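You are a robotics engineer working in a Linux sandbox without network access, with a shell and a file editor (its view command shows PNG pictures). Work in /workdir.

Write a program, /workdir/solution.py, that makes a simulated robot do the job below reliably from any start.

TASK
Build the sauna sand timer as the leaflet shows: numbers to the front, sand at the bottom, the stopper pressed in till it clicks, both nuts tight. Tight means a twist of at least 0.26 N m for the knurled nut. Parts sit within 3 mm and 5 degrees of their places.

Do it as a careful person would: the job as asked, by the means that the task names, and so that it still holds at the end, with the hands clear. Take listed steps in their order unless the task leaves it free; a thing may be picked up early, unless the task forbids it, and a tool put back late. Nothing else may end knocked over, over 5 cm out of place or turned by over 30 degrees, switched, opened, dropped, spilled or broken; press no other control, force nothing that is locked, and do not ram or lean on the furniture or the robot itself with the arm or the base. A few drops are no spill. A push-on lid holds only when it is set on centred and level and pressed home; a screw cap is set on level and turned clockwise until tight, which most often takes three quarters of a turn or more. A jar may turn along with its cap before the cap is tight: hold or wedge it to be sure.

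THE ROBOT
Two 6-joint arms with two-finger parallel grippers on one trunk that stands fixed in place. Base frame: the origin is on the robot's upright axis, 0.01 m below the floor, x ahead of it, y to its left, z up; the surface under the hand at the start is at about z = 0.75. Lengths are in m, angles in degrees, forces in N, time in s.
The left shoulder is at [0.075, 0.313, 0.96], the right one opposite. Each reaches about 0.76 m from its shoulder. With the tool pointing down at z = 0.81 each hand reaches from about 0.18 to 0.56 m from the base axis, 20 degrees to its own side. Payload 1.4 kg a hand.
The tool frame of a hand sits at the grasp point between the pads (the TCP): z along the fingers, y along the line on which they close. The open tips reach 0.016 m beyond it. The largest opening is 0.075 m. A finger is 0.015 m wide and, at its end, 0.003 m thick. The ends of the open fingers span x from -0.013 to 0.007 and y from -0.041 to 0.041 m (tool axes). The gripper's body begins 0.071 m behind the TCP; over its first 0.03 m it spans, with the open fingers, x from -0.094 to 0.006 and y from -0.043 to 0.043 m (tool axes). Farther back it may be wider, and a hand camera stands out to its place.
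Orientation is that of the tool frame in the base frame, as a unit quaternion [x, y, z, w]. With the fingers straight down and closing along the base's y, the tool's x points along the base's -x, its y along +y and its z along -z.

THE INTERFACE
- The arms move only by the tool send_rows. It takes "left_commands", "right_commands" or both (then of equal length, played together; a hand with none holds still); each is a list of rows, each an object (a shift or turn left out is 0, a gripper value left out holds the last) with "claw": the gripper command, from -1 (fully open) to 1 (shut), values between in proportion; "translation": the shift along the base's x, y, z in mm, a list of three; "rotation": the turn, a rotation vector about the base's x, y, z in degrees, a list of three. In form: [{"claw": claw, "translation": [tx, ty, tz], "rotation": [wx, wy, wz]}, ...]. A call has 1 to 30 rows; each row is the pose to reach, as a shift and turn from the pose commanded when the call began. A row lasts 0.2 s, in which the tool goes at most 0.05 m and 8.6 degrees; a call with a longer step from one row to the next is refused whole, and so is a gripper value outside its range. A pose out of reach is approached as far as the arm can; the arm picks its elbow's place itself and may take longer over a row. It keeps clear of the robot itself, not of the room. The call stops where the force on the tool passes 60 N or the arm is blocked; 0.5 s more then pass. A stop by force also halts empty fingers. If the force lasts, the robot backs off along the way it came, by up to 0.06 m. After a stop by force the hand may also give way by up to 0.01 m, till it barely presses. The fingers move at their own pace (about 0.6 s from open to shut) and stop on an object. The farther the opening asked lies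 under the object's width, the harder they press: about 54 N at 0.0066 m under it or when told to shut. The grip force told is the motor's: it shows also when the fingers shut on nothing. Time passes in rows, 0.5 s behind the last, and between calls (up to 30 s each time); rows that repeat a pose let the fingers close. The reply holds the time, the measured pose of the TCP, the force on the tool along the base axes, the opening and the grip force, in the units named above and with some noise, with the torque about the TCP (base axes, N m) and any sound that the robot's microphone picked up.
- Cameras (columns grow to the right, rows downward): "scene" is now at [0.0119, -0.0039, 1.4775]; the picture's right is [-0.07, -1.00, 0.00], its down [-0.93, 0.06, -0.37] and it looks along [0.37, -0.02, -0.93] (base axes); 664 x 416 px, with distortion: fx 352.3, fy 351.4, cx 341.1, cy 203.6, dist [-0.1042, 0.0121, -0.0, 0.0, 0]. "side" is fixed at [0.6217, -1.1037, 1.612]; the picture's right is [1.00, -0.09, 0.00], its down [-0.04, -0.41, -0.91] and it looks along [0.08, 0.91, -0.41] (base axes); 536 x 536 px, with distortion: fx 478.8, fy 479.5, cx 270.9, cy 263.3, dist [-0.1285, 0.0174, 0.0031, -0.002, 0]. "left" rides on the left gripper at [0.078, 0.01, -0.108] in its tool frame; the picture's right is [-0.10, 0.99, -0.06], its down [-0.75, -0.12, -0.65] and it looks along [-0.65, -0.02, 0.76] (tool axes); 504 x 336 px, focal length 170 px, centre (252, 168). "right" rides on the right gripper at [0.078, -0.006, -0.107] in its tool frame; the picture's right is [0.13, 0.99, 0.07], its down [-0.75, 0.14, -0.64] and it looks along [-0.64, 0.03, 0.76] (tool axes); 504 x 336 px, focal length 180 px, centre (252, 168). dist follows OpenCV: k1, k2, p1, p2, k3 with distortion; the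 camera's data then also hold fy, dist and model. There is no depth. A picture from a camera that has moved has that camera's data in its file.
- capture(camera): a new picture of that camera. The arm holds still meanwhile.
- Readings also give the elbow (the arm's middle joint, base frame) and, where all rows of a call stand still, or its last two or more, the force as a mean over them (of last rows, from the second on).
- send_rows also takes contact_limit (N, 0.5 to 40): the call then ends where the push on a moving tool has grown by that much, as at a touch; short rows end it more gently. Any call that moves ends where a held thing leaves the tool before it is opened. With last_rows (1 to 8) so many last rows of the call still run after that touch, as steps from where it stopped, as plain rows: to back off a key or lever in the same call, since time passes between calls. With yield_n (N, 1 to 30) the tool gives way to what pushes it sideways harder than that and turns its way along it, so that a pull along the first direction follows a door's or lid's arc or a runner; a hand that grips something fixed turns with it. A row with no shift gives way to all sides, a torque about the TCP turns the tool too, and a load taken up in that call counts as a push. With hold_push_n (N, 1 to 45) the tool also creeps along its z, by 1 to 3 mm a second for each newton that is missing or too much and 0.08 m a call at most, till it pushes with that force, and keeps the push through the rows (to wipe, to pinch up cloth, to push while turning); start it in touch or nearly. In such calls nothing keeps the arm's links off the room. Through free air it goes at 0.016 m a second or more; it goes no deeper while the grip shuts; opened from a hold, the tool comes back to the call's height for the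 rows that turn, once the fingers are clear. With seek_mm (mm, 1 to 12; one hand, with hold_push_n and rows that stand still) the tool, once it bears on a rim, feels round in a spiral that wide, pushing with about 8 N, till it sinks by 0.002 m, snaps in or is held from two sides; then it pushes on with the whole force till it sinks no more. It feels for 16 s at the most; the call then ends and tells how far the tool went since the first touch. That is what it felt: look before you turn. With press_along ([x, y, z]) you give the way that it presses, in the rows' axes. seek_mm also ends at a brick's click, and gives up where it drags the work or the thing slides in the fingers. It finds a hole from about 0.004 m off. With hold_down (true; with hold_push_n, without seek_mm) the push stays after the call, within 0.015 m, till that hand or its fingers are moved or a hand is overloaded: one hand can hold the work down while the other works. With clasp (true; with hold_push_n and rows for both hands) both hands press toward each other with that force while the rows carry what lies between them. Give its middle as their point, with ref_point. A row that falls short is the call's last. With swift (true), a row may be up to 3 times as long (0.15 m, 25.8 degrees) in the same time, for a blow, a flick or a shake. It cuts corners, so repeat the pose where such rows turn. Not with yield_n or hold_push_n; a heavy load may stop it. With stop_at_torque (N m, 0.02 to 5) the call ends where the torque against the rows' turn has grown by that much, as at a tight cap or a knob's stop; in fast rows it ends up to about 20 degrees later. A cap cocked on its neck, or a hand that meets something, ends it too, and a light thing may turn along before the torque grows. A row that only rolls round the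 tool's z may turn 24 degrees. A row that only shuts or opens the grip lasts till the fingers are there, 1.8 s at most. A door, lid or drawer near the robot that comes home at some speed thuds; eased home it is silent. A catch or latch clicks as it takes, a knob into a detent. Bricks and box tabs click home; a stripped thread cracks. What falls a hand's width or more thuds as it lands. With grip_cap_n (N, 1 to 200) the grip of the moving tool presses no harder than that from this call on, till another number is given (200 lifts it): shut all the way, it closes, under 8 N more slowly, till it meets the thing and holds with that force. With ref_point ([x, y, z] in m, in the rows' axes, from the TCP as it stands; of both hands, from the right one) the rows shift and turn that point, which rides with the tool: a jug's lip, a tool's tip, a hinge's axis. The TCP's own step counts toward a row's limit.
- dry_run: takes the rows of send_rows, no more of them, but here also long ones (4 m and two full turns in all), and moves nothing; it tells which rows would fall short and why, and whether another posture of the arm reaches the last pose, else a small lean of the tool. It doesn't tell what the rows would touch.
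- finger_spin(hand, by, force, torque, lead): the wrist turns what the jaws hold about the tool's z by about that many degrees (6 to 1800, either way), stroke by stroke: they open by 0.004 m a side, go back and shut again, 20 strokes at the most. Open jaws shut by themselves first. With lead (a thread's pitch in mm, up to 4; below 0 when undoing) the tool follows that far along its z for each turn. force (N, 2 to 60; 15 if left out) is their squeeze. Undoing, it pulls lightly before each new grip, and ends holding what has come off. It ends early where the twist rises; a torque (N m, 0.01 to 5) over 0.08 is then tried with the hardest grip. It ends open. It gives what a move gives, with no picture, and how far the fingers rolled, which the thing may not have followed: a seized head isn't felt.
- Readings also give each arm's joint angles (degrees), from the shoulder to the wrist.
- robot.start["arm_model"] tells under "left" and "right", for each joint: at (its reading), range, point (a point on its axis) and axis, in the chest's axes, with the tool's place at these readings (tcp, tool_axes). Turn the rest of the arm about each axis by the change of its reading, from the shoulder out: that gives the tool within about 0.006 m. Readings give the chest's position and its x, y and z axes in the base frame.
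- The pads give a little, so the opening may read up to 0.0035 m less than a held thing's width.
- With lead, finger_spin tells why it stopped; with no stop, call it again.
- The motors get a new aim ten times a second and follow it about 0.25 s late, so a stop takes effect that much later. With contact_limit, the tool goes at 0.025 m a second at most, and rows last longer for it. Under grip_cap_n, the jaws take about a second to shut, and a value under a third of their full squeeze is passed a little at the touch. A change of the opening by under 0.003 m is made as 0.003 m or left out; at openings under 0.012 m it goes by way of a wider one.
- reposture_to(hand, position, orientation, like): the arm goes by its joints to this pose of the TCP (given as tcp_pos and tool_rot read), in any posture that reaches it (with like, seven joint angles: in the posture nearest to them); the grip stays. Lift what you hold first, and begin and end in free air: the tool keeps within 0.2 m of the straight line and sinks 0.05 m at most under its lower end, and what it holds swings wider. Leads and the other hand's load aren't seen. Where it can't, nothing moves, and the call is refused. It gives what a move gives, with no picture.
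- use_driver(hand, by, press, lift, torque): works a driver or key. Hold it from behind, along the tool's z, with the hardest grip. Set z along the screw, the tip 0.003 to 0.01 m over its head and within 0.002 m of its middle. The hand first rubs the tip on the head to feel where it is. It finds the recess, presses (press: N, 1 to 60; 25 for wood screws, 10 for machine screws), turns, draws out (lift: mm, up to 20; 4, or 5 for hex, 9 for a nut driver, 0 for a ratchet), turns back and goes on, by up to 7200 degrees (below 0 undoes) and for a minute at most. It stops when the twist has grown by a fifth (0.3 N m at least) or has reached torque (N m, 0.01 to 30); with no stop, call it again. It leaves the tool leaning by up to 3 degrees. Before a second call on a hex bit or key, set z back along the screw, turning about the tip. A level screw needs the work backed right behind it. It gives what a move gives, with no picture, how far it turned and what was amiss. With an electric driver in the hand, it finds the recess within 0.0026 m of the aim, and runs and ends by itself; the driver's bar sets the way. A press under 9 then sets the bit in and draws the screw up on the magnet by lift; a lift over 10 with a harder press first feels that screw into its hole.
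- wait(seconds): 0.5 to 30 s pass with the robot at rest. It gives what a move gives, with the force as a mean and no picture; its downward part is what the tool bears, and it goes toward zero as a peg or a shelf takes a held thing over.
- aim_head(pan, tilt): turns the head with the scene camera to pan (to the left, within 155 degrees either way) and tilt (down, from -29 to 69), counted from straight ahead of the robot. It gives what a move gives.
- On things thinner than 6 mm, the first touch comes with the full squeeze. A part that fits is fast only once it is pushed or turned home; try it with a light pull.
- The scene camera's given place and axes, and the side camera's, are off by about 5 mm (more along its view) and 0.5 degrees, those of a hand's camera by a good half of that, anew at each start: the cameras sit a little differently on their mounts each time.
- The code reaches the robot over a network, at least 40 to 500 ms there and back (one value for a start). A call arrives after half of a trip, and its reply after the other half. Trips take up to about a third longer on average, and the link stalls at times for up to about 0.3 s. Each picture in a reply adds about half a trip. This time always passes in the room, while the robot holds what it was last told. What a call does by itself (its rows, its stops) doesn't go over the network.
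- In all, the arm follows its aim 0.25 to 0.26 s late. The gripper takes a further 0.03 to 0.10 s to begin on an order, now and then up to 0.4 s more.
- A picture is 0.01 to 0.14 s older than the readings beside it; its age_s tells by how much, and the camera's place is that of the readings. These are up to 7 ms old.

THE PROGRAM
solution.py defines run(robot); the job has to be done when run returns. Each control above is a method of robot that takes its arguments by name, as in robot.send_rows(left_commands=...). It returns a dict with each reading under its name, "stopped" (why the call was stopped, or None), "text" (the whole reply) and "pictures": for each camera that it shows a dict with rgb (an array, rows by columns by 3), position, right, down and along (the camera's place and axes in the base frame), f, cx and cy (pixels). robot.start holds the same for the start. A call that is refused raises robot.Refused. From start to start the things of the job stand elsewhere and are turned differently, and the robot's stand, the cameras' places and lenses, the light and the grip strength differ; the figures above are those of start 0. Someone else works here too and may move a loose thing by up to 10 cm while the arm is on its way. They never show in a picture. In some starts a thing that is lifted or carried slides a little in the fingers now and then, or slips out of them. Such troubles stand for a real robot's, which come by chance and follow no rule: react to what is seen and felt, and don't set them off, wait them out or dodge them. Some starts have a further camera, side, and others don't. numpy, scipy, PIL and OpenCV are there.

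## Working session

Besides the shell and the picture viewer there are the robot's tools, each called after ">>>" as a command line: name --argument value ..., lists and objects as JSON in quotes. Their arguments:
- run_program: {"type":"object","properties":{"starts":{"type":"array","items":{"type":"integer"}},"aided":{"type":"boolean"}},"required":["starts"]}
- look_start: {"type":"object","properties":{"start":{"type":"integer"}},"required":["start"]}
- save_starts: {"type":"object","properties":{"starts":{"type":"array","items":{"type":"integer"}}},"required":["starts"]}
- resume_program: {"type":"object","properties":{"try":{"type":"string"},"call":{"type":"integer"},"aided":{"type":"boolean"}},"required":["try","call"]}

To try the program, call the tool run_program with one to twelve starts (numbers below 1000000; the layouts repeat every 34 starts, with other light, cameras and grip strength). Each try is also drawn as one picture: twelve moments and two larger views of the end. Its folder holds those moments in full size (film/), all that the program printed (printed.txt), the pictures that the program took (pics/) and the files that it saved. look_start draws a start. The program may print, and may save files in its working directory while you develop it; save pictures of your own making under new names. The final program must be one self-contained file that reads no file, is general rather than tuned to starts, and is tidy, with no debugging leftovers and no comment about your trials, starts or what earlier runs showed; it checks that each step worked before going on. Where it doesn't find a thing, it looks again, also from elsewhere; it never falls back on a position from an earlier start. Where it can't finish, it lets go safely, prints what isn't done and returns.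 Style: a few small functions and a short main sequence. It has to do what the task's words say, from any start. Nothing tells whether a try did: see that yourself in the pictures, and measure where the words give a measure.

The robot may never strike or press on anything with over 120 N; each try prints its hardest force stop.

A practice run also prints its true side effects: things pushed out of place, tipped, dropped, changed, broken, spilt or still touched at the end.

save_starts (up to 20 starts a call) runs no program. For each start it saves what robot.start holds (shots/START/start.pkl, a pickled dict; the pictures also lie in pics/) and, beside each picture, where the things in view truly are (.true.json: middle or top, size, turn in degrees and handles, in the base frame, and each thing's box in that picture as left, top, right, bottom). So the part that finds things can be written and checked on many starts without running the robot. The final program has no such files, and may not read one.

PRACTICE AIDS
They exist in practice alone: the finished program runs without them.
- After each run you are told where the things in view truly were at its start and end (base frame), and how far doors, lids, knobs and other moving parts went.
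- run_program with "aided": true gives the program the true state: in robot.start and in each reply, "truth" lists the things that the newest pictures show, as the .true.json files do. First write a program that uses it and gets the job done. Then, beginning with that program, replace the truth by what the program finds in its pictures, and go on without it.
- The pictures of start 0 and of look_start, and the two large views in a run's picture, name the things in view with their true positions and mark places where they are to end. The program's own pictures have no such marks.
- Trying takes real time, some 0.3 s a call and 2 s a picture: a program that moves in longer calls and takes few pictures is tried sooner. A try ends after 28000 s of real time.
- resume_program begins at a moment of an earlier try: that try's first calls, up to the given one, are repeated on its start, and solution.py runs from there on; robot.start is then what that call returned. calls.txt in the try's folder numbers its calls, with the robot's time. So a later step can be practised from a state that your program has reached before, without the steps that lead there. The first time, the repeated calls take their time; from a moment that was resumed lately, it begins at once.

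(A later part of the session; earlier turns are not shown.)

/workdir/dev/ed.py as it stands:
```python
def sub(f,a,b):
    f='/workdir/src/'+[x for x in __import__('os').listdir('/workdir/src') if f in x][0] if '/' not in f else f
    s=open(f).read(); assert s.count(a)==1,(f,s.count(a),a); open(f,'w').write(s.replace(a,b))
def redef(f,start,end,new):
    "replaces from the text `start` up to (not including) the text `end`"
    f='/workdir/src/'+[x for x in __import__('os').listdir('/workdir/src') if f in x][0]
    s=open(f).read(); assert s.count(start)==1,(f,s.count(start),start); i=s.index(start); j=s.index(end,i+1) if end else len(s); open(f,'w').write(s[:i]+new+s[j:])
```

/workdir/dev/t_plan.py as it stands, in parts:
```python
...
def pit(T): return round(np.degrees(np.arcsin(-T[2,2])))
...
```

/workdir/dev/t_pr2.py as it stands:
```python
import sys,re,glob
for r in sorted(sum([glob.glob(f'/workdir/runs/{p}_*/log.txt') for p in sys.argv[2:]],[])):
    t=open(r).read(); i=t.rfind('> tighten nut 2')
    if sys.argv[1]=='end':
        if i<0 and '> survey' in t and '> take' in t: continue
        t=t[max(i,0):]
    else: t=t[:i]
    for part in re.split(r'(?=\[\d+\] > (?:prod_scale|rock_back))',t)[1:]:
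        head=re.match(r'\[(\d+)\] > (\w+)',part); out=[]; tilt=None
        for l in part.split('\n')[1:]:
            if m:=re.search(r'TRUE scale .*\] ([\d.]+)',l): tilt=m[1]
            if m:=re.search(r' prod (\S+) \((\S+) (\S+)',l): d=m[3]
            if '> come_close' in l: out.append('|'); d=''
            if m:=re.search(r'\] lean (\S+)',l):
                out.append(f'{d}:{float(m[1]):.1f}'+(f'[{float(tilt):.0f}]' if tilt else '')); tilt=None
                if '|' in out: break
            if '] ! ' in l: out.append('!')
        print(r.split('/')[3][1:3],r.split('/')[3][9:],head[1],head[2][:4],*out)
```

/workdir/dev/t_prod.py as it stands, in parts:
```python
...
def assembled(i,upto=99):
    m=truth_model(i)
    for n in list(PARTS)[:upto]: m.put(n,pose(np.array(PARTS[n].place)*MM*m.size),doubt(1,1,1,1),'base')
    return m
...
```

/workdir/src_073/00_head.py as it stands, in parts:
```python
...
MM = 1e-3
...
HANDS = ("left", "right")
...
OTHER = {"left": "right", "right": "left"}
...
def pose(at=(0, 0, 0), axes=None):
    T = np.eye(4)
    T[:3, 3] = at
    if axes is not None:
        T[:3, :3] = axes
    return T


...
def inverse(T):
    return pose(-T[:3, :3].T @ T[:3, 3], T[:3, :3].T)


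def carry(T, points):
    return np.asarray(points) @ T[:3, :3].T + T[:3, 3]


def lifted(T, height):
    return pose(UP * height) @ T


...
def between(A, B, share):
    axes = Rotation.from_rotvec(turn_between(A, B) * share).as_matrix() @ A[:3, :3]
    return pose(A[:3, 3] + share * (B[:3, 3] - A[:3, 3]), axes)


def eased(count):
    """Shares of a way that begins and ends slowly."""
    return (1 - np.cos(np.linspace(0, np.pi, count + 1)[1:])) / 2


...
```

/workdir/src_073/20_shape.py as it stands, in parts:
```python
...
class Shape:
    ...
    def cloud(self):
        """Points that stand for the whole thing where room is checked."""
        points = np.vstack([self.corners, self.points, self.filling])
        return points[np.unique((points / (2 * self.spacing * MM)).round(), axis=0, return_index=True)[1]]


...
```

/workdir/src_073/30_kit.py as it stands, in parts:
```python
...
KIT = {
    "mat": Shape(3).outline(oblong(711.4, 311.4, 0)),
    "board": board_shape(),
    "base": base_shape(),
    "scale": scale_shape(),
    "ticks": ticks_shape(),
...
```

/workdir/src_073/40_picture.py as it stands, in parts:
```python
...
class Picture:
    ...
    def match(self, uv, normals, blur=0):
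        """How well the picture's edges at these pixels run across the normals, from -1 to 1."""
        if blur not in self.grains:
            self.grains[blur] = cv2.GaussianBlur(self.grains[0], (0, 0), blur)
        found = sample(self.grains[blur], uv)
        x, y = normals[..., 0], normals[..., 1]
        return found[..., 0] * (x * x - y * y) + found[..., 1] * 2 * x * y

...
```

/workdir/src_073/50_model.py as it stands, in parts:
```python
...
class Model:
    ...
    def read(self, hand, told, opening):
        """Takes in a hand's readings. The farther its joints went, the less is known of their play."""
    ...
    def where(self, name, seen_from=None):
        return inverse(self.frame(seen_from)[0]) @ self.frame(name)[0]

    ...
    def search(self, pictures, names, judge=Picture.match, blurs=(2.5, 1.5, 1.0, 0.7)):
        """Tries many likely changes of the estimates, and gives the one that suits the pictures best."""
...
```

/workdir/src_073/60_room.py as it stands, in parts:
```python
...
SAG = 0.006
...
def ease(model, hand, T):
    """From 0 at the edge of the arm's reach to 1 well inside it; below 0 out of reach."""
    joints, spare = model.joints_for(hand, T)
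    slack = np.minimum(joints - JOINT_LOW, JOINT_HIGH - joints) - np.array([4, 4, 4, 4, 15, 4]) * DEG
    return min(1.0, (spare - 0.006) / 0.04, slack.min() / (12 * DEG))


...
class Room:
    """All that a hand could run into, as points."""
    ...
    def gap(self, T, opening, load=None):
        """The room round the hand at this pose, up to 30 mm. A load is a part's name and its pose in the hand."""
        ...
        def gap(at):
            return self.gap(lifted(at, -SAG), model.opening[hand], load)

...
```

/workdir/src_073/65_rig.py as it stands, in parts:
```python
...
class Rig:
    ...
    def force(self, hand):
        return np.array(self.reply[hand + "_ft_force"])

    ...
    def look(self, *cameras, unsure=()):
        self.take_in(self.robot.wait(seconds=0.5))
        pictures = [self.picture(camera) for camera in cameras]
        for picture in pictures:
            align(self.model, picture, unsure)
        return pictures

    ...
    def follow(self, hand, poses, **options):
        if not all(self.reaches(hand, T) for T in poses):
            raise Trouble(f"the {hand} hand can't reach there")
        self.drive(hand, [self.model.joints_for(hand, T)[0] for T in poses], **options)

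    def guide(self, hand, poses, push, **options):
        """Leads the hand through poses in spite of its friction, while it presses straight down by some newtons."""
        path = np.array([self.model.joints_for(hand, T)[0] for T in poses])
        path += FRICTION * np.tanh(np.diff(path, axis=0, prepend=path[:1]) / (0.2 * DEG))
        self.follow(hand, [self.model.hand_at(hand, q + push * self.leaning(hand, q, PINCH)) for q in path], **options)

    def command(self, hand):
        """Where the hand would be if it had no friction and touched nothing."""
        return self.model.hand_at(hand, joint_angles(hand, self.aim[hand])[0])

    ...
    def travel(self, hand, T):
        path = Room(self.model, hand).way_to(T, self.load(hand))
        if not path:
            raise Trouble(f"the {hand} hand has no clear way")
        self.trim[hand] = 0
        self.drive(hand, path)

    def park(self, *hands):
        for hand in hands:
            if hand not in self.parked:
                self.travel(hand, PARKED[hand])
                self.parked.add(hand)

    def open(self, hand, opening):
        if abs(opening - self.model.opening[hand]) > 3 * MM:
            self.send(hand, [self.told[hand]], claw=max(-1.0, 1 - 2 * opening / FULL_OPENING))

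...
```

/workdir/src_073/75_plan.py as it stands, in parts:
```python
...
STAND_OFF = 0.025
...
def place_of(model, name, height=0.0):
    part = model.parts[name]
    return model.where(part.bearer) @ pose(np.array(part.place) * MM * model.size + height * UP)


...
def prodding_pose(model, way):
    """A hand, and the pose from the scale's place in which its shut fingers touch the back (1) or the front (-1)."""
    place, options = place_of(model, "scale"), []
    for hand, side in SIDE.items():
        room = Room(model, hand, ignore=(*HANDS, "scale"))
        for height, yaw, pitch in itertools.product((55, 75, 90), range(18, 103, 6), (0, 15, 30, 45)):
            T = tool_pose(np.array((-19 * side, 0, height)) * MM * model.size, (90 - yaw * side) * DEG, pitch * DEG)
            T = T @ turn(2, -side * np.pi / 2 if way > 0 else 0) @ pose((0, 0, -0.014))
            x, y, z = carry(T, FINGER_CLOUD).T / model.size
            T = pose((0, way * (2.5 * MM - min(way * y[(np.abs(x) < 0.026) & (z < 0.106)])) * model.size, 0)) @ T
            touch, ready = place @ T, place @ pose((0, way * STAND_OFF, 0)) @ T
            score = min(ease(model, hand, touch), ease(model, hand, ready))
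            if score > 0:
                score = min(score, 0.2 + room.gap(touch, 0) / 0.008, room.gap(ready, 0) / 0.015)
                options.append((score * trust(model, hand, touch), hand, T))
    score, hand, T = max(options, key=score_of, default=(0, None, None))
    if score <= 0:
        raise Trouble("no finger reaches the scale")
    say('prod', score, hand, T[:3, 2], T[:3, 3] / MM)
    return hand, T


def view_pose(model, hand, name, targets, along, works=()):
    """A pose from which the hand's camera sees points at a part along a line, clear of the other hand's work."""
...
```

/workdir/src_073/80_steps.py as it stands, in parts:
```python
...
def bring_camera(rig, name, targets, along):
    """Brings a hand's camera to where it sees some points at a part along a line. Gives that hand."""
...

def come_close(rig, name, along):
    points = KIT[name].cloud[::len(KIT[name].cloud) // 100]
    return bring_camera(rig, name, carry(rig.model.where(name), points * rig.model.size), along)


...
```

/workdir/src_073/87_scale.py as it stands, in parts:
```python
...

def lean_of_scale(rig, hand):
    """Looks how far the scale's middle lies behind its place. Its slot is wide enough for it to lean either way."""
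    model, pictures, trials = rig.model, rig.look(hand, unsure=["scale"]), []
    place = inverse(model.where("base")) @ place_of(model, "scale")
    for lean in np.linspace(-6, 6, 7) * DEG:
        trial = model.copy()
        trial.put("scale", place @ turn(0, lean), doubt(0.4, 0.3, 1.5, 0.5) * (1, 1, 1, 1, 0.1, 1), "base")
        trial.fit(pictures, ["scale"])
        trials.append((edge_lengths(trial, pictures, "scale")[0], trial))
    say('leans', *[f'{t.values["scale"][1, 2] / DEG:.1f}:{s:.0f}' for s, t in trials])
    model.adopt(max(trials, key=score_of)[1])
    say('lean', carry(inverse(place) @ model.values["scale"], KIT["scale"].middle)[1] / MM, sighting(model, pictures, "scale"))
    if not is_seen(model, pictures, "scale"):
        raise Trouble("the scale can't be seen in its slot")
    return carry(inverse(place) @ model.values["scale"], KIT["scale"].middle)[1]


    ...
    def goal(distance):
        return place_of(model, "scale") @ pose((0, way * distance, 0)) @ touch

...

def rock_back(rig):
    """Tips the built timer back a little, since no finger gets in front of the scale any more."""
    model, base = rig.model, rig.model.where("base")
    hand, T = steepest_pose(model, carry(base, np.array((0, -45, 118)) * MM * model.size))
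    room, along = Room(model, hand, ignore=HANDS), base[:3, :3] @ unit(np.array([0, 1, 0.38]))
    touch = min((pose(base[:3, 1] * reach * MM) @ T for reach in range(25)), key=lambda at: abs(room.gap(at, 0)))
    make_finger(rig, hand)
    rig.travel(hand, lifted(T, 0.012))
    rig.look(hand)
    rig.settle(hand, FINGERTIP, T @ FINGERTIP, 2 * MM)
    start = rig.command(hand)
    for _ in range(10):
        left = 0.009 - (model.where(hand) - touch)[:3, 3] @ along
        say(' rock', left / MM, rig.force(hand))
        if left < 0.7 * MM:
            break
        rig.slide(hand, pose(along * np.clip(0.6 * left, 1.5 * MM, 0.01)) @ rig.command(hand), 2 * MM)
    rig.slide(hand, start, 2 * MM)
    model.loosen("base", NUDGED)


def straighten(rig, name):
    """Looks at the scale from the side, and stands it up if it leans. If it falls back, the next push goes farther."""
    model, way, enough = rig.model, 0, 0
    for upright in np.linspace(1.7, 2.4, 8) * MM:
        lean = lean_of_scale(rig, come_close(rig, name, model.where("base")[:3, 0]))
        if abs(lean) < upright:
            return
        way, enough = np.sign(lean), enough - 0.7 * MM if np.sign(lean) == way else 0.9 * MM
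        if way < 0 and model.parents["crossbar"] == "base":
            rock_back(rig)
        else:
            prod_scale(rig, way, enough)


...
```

View /workdir/pics/b.png

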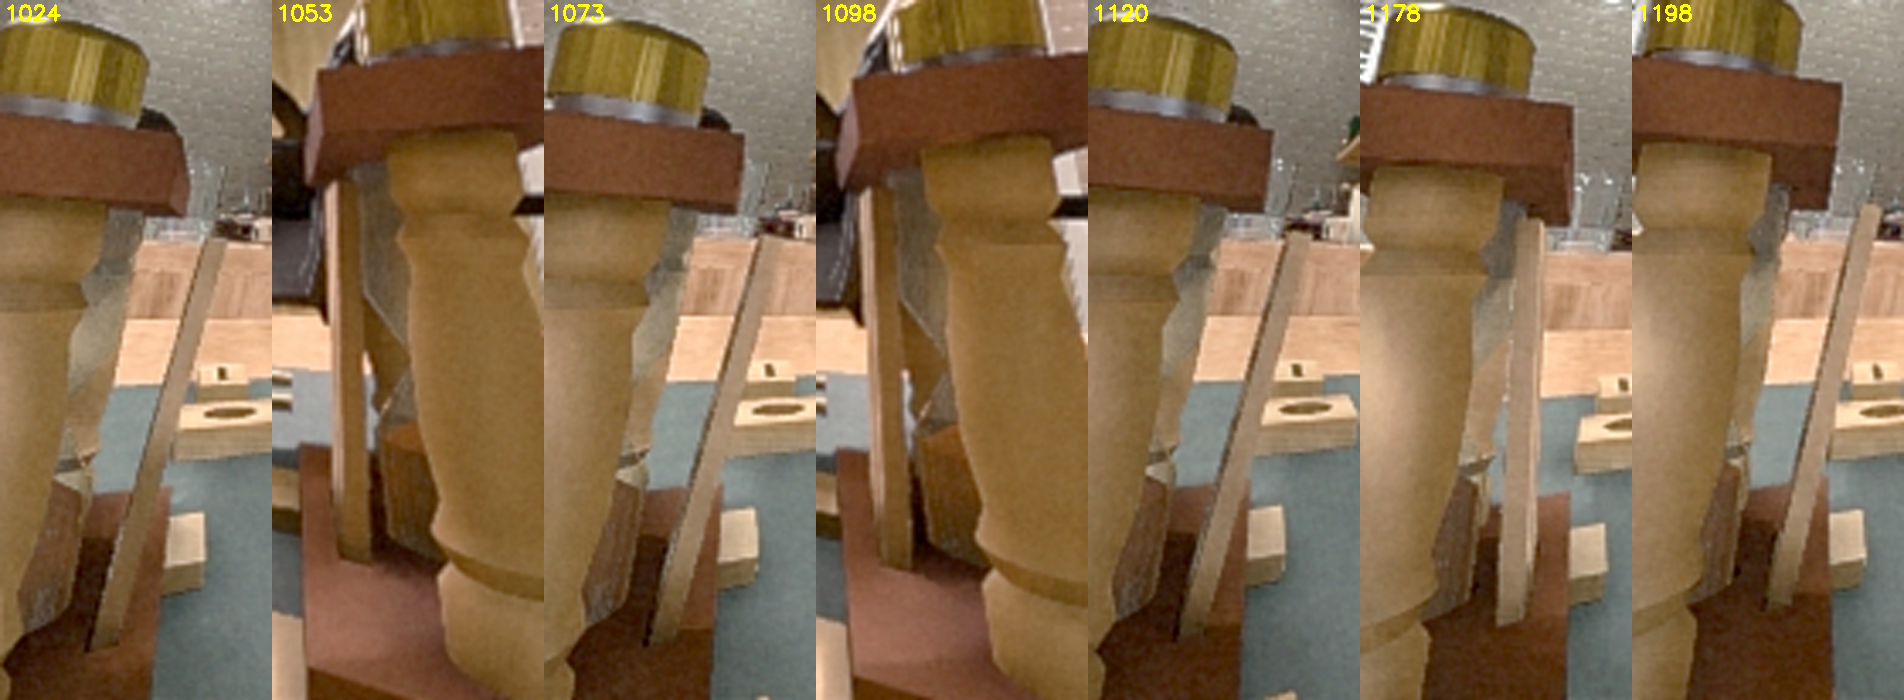

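```bash
cd /workdir/dev; cat > t_pr3.py <<'E'
import sys,re,glob
for r in sorted(sum([glob.glob(f'/workdir/runs/{p}_*/log.txt') for p in sys.argv[1:]],[])):
    t=open(r).read(); i=t.rfind('> tighten nut 2')
    if i<0: continue
    t=t[i:]
    for part in re.split(r'(?=\[\d+\] > (?:prod_scale|rock_back))',t)[1:]:
        head=re.match(r'\[(\d+)\] > (\w+)',part); out=[]; tilt=None; after=False
        if head[2]!='prod_scale': continue
        for l in part.split('\n')[1:]:
            if m:=re.search(r'TRUE scale .*\] ([\d.]+)',l): tilt=m[1]
            if m:=re.search(r' prod (\S+) (\(.*?\))',l): out.append(m[2].replace(' ',','))
            if '> come_close' in l: after=True
            if after and (m:=re.search(r'\] lean (\S+)',l)): res=float(m[1]); break
        print(r.split('/')[3][1:3],r.split('/')[3][9:],head[1],'THROUGH' if res<-1.9 or tilt=='4' else 'back' if res>2 else 'ok',*out[-4:])
E
python t_pr3.py 067 068 070 071 072 | sort -k4,4 -s; python t_pr2.py first 070 071 072
```

```text
67 235 964 THROUGH (-1.1,7.0,-0.3) (-0.8,4.8,0.6) (-0.0,3.2,-0.5) (0.2,1.1,-1.0)
67 238 802 THROUGH (-0.1,2.9,-0.8) (0.2,1.0,1.0) (0.5,0.6,0.3) (-0.2,-0.4,0.1)
68 249 746 THROUGH (-0.4,1.7,-0.4) (-0.0,0.5,-0.2) (0.2,-0.6,0.5) (-0.9,-2.2,0.4)
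70 256 870 THROUGH (-0.3,4.5,0.2) (-0.5,3.5,-0.6) (-0.5,2.5,1.1) (-0.3,1.2,0.1)
70 259 1037 THROUGH (-0.5,-0.3,-0.7) (-0.5,-0.6,0.4) (0.2,-2.3,-0.3) (-0.0,-2.3,0.3)
70 259 1100 THROUGH (-0.6,4.7,-0.7) (0.6,4.1,0.4) (0.3,1.8,-0.2) (0.7,0.4,-1.4)
71 256 894 THROUGH (0.1,0.4,-1.4) (0.2,0.1,1.0) (0.2,0.2,0.5) (0.2,-2.0,-0.7)
72 287 792 THROUGH (0.5,4.0,-0.4) (-0.1,1.7,0.7) (-0.5,0.2,0.2) (-0.5,-0.7,-0.4)
72 287 842 THROUGH (0.1,4.3,0.5) (0.2,3.9,-0.7) (0.6,1.7,0.7) (0.7,0.8,-0.6)
72 296 764 THROUGH (-0.4,2.6,-0.3) (-0.1,1.6,0.7) (0.2,0.4,0.4) (0.7,-1.4,0.9)
67 235 948 back (-0.6,18.3,-3.4) (0.2,6.2,-10.9) (0.0,6.5,-1.3) (0.2,5.4,1.3)
67 235 1008 back (-1.0,2.8,-0.3) (0.0,2.1,-0.5) (0.1,2.1,-0.5) (-0.4,-0.4,-0.6)
70 259 923 back (0.1,5.1,0.5) (1.5,3.3,-0.2) (-0.8,1.0,0.2) (-0.7,0.9,0.2)
70 259 950 back (0.1,2.6,-0.3) (0.1,2.6,-0.2) (-0.1,1.5,1.2) (-0.1,-0.1,1.1)
70 259 982 back (-0.4,3.7,-0.1) (-0.3,4.2,-1.0) (0.2,2.6,2.6) (0.1,0.7,0.2)
70 259 1007 back (-0.2,3.8,-0.3) (0.5,2.2,1.0) (-0.7,1.4,1.4) (-0.4,0.7,-0.0)
70 261 809 back (0.6,18.8,-1.0) (-0.0,8.9,-7.1) (0.2,4.7,-4.8) (0.0,4.3,-1.3)
70 266 853 back (0.6,6.8,-0.3) (-1.1,4.2,0.6) (-0.5,2.7,-0.3) (-0.3,1.8,-0.0)
72 287 763 back (0.1,3.0,0.8) (0.2,3.1,0.6) (0.8,1.1,-0.2) (-0.0,0.5,-0.5)
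67 228 706 ok (-0.1,1.8,0.8) (-0.0,2.1,0.4) (-0.1,-0.2,-0.5) (0.4,-1.1,-0.5)
67 229 882 ok (-0.0,2.3,0.9) (0.0,2.1,0.6) (0.6,0.9,-0.1) (0.1,-0.9,0.4)
67 230 664 ok (-0.2,1.6,1.2) (0.0,1.3,0.6) (-0.4,0.5,0.0) (-0.4,-1.0,0.0)
67 235 1037 ok (-0.0,1.3,1.1) (0.1,1.0,0.7) (-0.1,1.7,0.9) (-0.3,-1.4,-2.9)
67 239 880 ok (-0.4,3.1,-0.5) (1.4,0.2,0.1) (1.1,0.4,0.2) (0.5,-1.3,0.3)
67 243 837 ok (-0.2,1.9,-0.2) (0.3,1.5,1.0) (-0.4,0.4,0.7) (-0.3,-0.7,-0.1)
67 244 1026 ok (-0.0,2.2,0.9) (-0.2,1.9,-0.3) (0.7,0.1,0.9) (0.1,-1.0,0.1)
68 245 883 ok (0.4,2.1,0.0) (0.5,1.3,0.9) (0.6,0.9,0.7) (-0.2,-1.4,-0.2)
68 246 735 ok (-0.1,1.2,0.6) (-0.2,1.2,0.1) (0.2,0.2,0.3) (0.7,-1.3,-0.2)
68 247 887 ok (-0.1,1.5,0.4) (-0.3,0.4,0.0) (0.5,-0.9,-0.3) (0.3,-2.0,0.3)
68 249 801 ok (0.2,1.9,0.2) (0.3,1.9,0.2) (-0.7,0.0,-0.4) (-0.3,-1.2,0.0)
68 252 946 ok (-0.6,2.1,1.5) (-0.5,0.8,0.7) (0.8,0.0,-0.0) (0.1,-0.8,-0.3)
70 261 826 ok (-0.1,2.3,-0.5) (-0.1,1.7,-0.5) (-0.1,0.2,0.0) (0.3,-1.6,0.8)
70 266 877 ok (0.5,1.5,0.2) (0.4,1.4,0.6) (0.2,0.3,0.2) (0.0,-0.4,-0.4)
70 268 811 ok (0.0,2.4,0.5) (-0.4,0.9,-1.1) (-0.0,0.6,0.2) (0.1,-0.8,0.9)
70 269 793 ok (0.0,2.0,-0.3) (0.0,1.2,0.5) (0.3,0.3,-0.2) (-0.1,-1.2,1.1)
70 270 935 ok (-0.5,1.2,-0.6) (-0.3,0.4,-0.2) (-0.1,0.0,-0.9) (-0.0,-1.0,0.4)
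70 284 1047 ok (-0.2,1.4,0.9) (0.6,1.4,1.0) (0.2,0.1,-0.3) (0.0,-0.8,0.4)
71 256 949 ok (-0.2,2.3,0.1) (-0.1,1.4,-0.7) (-0.7,1.3,0.4) (0.1,-1.4,-0.3)
71 273 923 ok (0.7,2.6,0.8) (0.3,1.5,-0.2) (-0.1,0.3,0.6) (-0.6,-1.2,0.4)
71 276 907 ok (0.9,1.9,0.2) (0.8,1.6,-0.1) (0.4,-0.4,-0.3) (0.1,-1.6,-0.0)
71 279 879 ok (0.7,1.0,0.1) (0.2,-0.2,0.7) (0.3,-0.2,0.5) (0.0,-1.0,-0.0)
71 280 767 ok (0.5,1.9,0.0) (0.0,1.0,0.3) (0.3,0.1,0.4) (-0.5,-0.4,-0.1)
72 286 929 ok (-0.3,2.4,-0.4) (0.4,1.6,0.4) (0.4,-0.7,0.1) (0.3,-1.0,-0.6)
72 287 889 ok (-0.2,3.0,-0.7) (-1.0,2.0,-0.0) (-0.8,1.7,0.1) (-0.1,-0.5,0.5)
72 289 909 ok (0.2,1.6,-0.4) (-0.2,0.1,0.6) (-0.2,0.1,0.7) (0.5,-2.4,0.3)
72 290 805 ok (0.4,3.2,0.7) (0.6,2.0,-0.5) (0.0,0.7,0.2) (-0.2,-0.6,-0.0)
72 292 799 ok (0.3,2.1,-0.6) (-0.0,1.0,-0.2) (-1.0,0.8,-0.1) (0.2,-1.4,-0.3)
72 296 816 ok (-0.4,4.1,-0.1) (0.3,4.6,0.6) (0.9,2.0,0.2) (0.5,0.4,-0.6)
70 259 138 prod 3.4:6.5 3.1:5.8[5] 2.0:4.6[3] 1.3:4.1[2] 1.1:3.9 -0.8:2.0[0] -1.7:-0.1 | :3.5[5]
70 259 174 prod 2.4:4.5 3.3:5.7[4] 3.0:5.4 1.2:4.2[3] 0.2:3.2[2] -1.1:1.7[0] -1.1:-0.0 | :-0.4
70 261 156 prod -3.8:-1.7[2] -3.1:1.0[1] | :1.5[1]
70 268 64 prod 3.7:3.5[5] 3.1:3.2[4] 2.1:2.2[3] -0.4:-0.4[0] | :-0.2
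70 270 143 prod -5.1:-1.6 -2.4:-0.7[1] | :3.0[3]
70 270 163 prod 3.8:2.4 3.5:2.4 2.7:2.6 2.2:2.3 -0.8:-1.0[1] | :-1.6
70 274 345 prod -4.2:-2.4[5] -3.5:-0.9[3] -2.3:0.3[2] | :-4.7[6]
70 274 372 prod -4.4:-2.3[4] -3.3:-1.1[3] -1.5:1.4[0] | :0.3
70 284 159 prod -3.9:0.2 | :-1.8
70 284 178 prod -4.8:-0.2 | :-1.9
71 273 145 prod -4.9:-2.5[4] -2.5:-1.0[2] -1.4:2.3[2] | :1.7
71 277 151 prod 3.7:4.9[5] 2.7:3.9[4] 2.6:4.1 1.0:2.6[3] -0.0:1.4[2] -0.8:-0.0[0] | :-0.6
71 278 206 prod 4.6:2.3[3] 3.0:2.0[2] 1.9:1.4 1.7:1.1 -0.2:-0.6[0] | :-0.5
71 283 168 prod -4.4:-2.5[3] -3.3:0.2[1] | :-0.9
72 286 168 prod -5.2:-3.3[4] -2.1:1.5[1] | :1.3
72 287 67 prod 3.7:3.5[4] 3.8:3.4 2.5:2.1[3] 0.7:0.5[1] | :0.6
72 288 144 prod -4.4:-1.3 -2.6:3.4[3] | :2.8
72 288 167 prod 2.3:5.1 4.0:4.9 2.7:4.9 0.7:4.0[2] 0.1:1.2[1] -1.2:0.8[0] | :-0.0
72 289 144 prod -6.0:-3.1[5] -3.9:-1.6[3] -2.8:-0.2[2] | :-4.9[6]
72 289 170 prod -4.8:-2.4[4] -4.6:-1.9[3] -1.8:1.5[0] | :0.1
72 291 144 prod -4.5:-1.7[3] -3.0:5.2[6] | :4.5
72 291 166 prod 4.7:3.3[5] 3.5:2.4[3] 1.5:1.7[2] 1.6:1.1 -0.1:-0.5[0] | :-0.4
72 293 145 prod 4.3:3.1 3.0:2.8 2.1:3.2 1.4:2.7[2] 0.3:-0.9[2] | :-2.0
72 293 176 prod -4.4:-1.1 -2.8:5.2[6] | :4.5
72 293 197 prod 1.9:4.8[5] 3.9:4.8[5] 2.7:3.9[3] 0.6:2.1[2] 0.0:1.1[0] -0.1:1.3 -1.7:-0.2[1] | :-1.6[1]
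72 295 156 prod -5.0:-1.8[4] -3.9:-0.7[3] | :-5.2[6]
72 295 177 prod -4.3:-1.0[4] -4.1:-1.3[4] -1.8:0.2[1] | :-5.9[6]
72 295 201 prod -4.4:-2.2[5] -4.2:-0.5[4] -2.3:0.3[2] -1.6:0.7[1] | :-5.8[6]
72 295 229 prod -4.1:-1.0[4] -3.5:-1.1[3] -1.7:0.7[2] -1.5:1.5[0] | :0.1
72 296 68 prod 3.7:4.2[5] 2.4:2.7[3] 2.3:2.7 0.7:1.7[2] -0.4:0.7[1] | :0.3
```

```bash
cd /workdir/dev; export OMP_NUM_THREADS=1 OPENBLAS_NUM_THREADS=1; grep -n "def watch" -A22 ../src/8*.py | cut -c1-170; grep -n "^CLEAR" -A2 ../src/*.py; grep -ln "def prodding_pose\|def come_close" ../src/*.py
```

```text
../src/80_steps.py:208:def watch(rig, name, poses):
../src/80_steps.py-209-    """Brings the free hand's camera beside the held part's poses, if it can. Gives the cameras to look with."""
../src/80_steps.py-210-    model, hand = rig.model, rig.model.parents[name]
../src/80_steps.py-211-    works = [at @ inverse(model.values[name]) for at in poses]
../src/80_steps.py-212-    if name == FIRST_NUT:
../src/80_steps.py-213-        with contextlib.suppress(Trouble):
../src/80_steps.py-214-            cover(rig, OTHER[hand], FAR_WASHER, works)
../src/80_steps.py-215-            return [hand, OTHER[hand]]
../src/80_steps.py-216-    targets = carry(poses[-1], np.vstack([circle(12, z, sides=6) for z in (-8, 2, 8)]) * MM)
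../src/80_steps.py-217-    along = np.cross(UP, (poses[-1] - works[-1] @ model.values[hand + " lens"])[:3, 3])
../src/80_steps.py-218-    score, T = view_pose(model, OTHER[hand], name, targets, along, works)
../src/80_steps.py-219-    say('view', score)
../src/80_steps.py-220-    if score:
../src/80_steps.py-221-        with contextlib.suppress(Trouble):
../src/80_steps.py-222-            rig.travel(OTHER[hand], T)
../src/80_steps.py-223-            return [hand, OTHER[hand]]
../src/80_steps.py-224-    rig.park(OTHER[hand])
../src/80_steps.py-225-    return [hand]
../src/80_steps.py-226-
../src/80_steps.py-227-
../src/80_steps.py-228-def lower(rig, name, goal, depth):
../src/80_steps.py-229-    """Lowers the held part toward a pose so deep under the rim, till it meets something. Gives the height left.
../src/80_steps.py-230-
../src/55_find.py:14:CLEAR = {"scale": 0.4, "glass": 0.22, "spindle": 0.4, "crossbar": 0.45, "stopper": 0.5, "washer": 0.45,
../src/55_find.py-15-         "nut": 0.45, "base": 0.45}
../src/55_find.py-16-
../src/75_plan.py
../src/80_steps.py
```

```bash
cd /workdir/dev; export OMP_NUM_THREADS=1 OPENBLAS_NUM_THREADS=1; cat > /tmp/e.py <<'E'
from ed import *
sub('steps','''def come_close(rig, name, along):
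    points = KIT[name].cloud[::len(KIT[name].cloud) // 100]
    return bring_camera(rig, name, carry(rig.model.where(name), points * rig.model.size), along)
''','''def points_of(model, name):
    return carry(model.where(name), KIT[name].cloud[::len(KIT[name].cloud) // 100] * model.size)


def come_close(rig, name, along):
    return bring_camera(rig, name, points_of(rig.model, name), along)


def second_view(rig, hand, name, targets, along, works):
    """Brings the free hand's camera beside a hand's work, if it can. Gives the cameras to look with."""
    score, T = view_pose(rig.model, OTHER[hand], name, targets, along, works)
    say('view', score)
    if score:
        with contextlib.suppress(Trouble):
            rig.travel(OTHER[hand], T)
            return [hand, OTHER[hand]]
    rig.park(OTHER[hand])
    return [hand]
''')
redef('steps','''    score, T = view_pose(model, OTHER[hand], name, targets, along, works)
''','''

def lower(''','''    return second_view(rig, hand, name, targets, along, works)
''')
sub('scale','''def lean_of_scale(rig, hand):''','''def lean_of_scale(rig, *cameras):''')
sub('scale','''rig.model, rig.look(hand, unsure=["scale"]), []''','''rig.model, rig.look(*cameras, unsure=["scale"]), []''')
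redef('scale','''    rig.look(hand, unsure=["scale"])
    for distance''','''

def rock_back''','''    cameras = second_view(rig, hand, "scale", points_of(model, "scale"), model.where("base")[:3, 0],
                          [goal(STAND_OFF), goal(0)])
    rig.look(*cameras, unsure=["scale"])
    try:
        for distance in np.array([15, 9, 6, *np.arange(4, -4.1, -1)]) * MM:
            shift = 0.8 * (goal(distance) - model.where(hand))[:3, 3]
            rig.follow(hand, [pose(shift * share) @ rig.command(hand) for share in np.linspace(0, 1, 7)[1:]])
            say(' prod', distance / MM, (inverse(place_of(model, "scale")) @ model.where(hand) - touch)[:3, 3] / MM, rig.force(hand))
            if distance < 5 * MM and way * lean_of_scale(rig, *cameras) < enough:
                break
    finally:
        # The way back starts where the hand is: friction holds it off its command, which may lie at the crossbar.
        rig.guide(hand, [between(model.where(hand), goal(STAND_OFF), share) for share in (0, *eased(8))], 0)
        say(' back', (inverse(place_of(model, "scale")) @ model.where(hand) - touch)[:3, 3] / MM, touch[2, 3] / MM)
''')
sub('scale','np.linspace(1.7, 2.4, 8)','np.linspace(1.7, 2.7, 13)')
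sub('plan','''                score = min(score, 0.2 + room.gap(touch, 0) / 0.008, room.gap(ready, 0) / 0.015)
''','''                gap = min(room.gap(lifted(touch, rise), 0) for rise in (0, 2 * SAG))
                score = min(score, 0.2 + gap / 0.008, room.gap(ready, 0) / 0.015)
''')
E
cat > t_pr4.py <<'E'
from t_prod import *
for i in map(int,sys.argv[2:]):
    m=assembled(i); t0=time.time(); out=[]
    for k in range(3):
        try: hand,T=prodding_pose(m,1)
        except Trouble: out.append('NONE'); break
        P=place_of(m,'scale'); room=Room(m,hand,ignore=(*HANDS,'scale')); z=T[:3,2]
        s=f'{hand[0]} h{(T@pose((0,0,.014)))[2,3]/m.size*1000:.0f} y{abs(np.degrees(np.arctan2(z[0],z[1]))):.0f} p{pit(T)} e{ease(m,hand,P@pose((0,STAND_OFF,0))@T):.1f} g'+','.join(f'{room.gap(lifted(P@T,r),0)*1000:.0f}' for r in (0,.012,.024))
        if k==0 and sys.argv[1]=='v':
            pts=carry(P,KIT['scale'].cloud[::len(KIT['scale'].cloud)//100]*m.size)
            sc,V=view_pose(m,OTHER[hand],'scale',pts,P[:3,0],[P@pose((0,STAND_OFF,0))@T,P@T])
            if sc: e=(inverse(P)@V@m.values[OTHER[hand]+' lens'])[:3,3]; s+=f' V{sc:.1f}{tuple((e*1000).round().astype(int).tolist())}'
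            else: s+=' V-'
        out.append(s); m.mishaps[hand].append(P@T)
    print(i,' | '.join(out),f'{time.time()-t0:.0f}s',flush=True)
E
(python t_pr4.py n $(seq 0 2 33) > /tmp/o1 & python t_pr4.py n $(seq 1 2 33) > /tmp/o2; wait; sort -n /tmp/o1 /tmp/o2); PYTHONPATH=. python /tmp/e.py; (python t_pr4.py v $(seq 0 2 33) > /tmp/o1 & python t_pr4.py v $(seq 1 2 33) > /tmp/o2; wait; sort -n /tmp/o1 /tmp/o2)
```

```text
Traceback (most recent call last):
Traceback (most recent call last):
  File "/workdir/dev/t_pr4.py", line 1, in <module>
    from t_prod import *
  File "/workdir/dev/t_prod.py", line 1, in <module>
    from t_plan import *
  File "/workdir/dev/t_plan.py", line 1, in <module>
    from lib import *
  File "/workdir/dev/lib.py", line 2, in <module>
    from u import *
  File "/workdir/dev/u.py", line 3, in <module>
    from mont import mont
  File "/workdir/dev/mont.py", line 13, in <module>
    cv2.imwrite('/workdir/pics/b.png',np.vstack([np.hstack(ims[i:i+cols]) for i in range(0,len(ims),cols)]))
                                      ~~~~~~~~~^^^^^^^^^^^^^^^^^^^^^^^^^^^^^^^^^^^^^^^^^^^^^^^^^^^^^^^^^^^^
ValueError: need at least one array to concatenate
  File "/workdir/dev/t_pr4.py", line 1, in <module>
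    from t_prod import *
  File "/workdir/dev/t_prod.py", line 1, in <module>
    from t_plan import *
  File "/workdir/dev/t_plan.py", line 1, in <module>
    from lib import *
  File "/workdir/dev/lib.py", line 2, in <module>
    from u import *
  File "/workdir/dev/u.py", line 3, in <module>
    from mont import mont
  File "/workdir/dev/mont.py", line 13, in <module>
    cv2.imwrite('/workdir/pics/b.png',np.vstack([np.hstack(ims[i:i+cols]) for i in range(0,len(ims),cols)]))
                                      ~~~~~~~~~^^^^^^^^^^^^^^^^^^^^^^^^^^^^^^^^^^^^^^^^^^^^^^^^^^^^^^^^^^^^
    return _nx.concatenate(arrs, 0, dtype=dtype, casting=casting)
           ~~~~~~~~~~~~~~~^^^^^^^^^^^^^^^^^^^^^^^^^^^^^^^^^^^^^^^
ValueError: need at least one array to concatenate
Traceback (most recent call last):
  File "/workdir/dev/t_pr4.py", line 1, in <module>
    from t_prod import *
  File "/workdir/dev/t_prod.py", line 1, in <module>
    from t_plan import *
  File "/workdir/dev/t_plan.py", line 1, in <module>
    from lib import *
  File "/workdir/dev/lib.py", line 2, in <module>
    from u import *
  File "/workdir/dev/u.py", line 3, in <module>
    from mont import mont
  File "/workdir/dev/mont.py", line 13, in <module>
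    cv2.imwrite('/workdir/pics/b.png',np.vstack([np.hstack(ims[i:i+cols]) for i in range(0,len(ims),cols)]))
                                      ~~~~~~~~~^^^^^^^^^^^^^^^^^^^^^^^^^^^^^^^^^^^^^^^^^^^^^^^^^^^^^^^^^^^^
ValueError: need at least one array to concatenate
Traceback (most recent call last):
  File "/workdir/dev/t_pr4.py", line 1, in <module>
    from t_prod import *
  File "/workdir/dev/t_prod.py", line 1, in <module>
    from t_plan import *
  File "/workdir/dev/t_plan.py", line 1, in <module>
    from lib import *
  File "/workdir/dev/lib.py", line 2, in <module>
    from u import *
  File "/workdir/dev/u.py", line 3, in <module>
    from mont import mont
  File "/workdir/dev/mont.py", line 13, in <module>
    cv2.imwrite('/workdir/pics/b.png',np.vstack([np.hstack(ims[i:i+cols]) for i in range(0,len(ims),cols)]))
                                      ~~~~~~~~~^^^^^^^^^^^^^^^^^^^^^^^^^^^^^^^^^^^^^^^^^^^^^^^^^^^^^^^^^^^^
ValueError: need at least one array to concatenate
```

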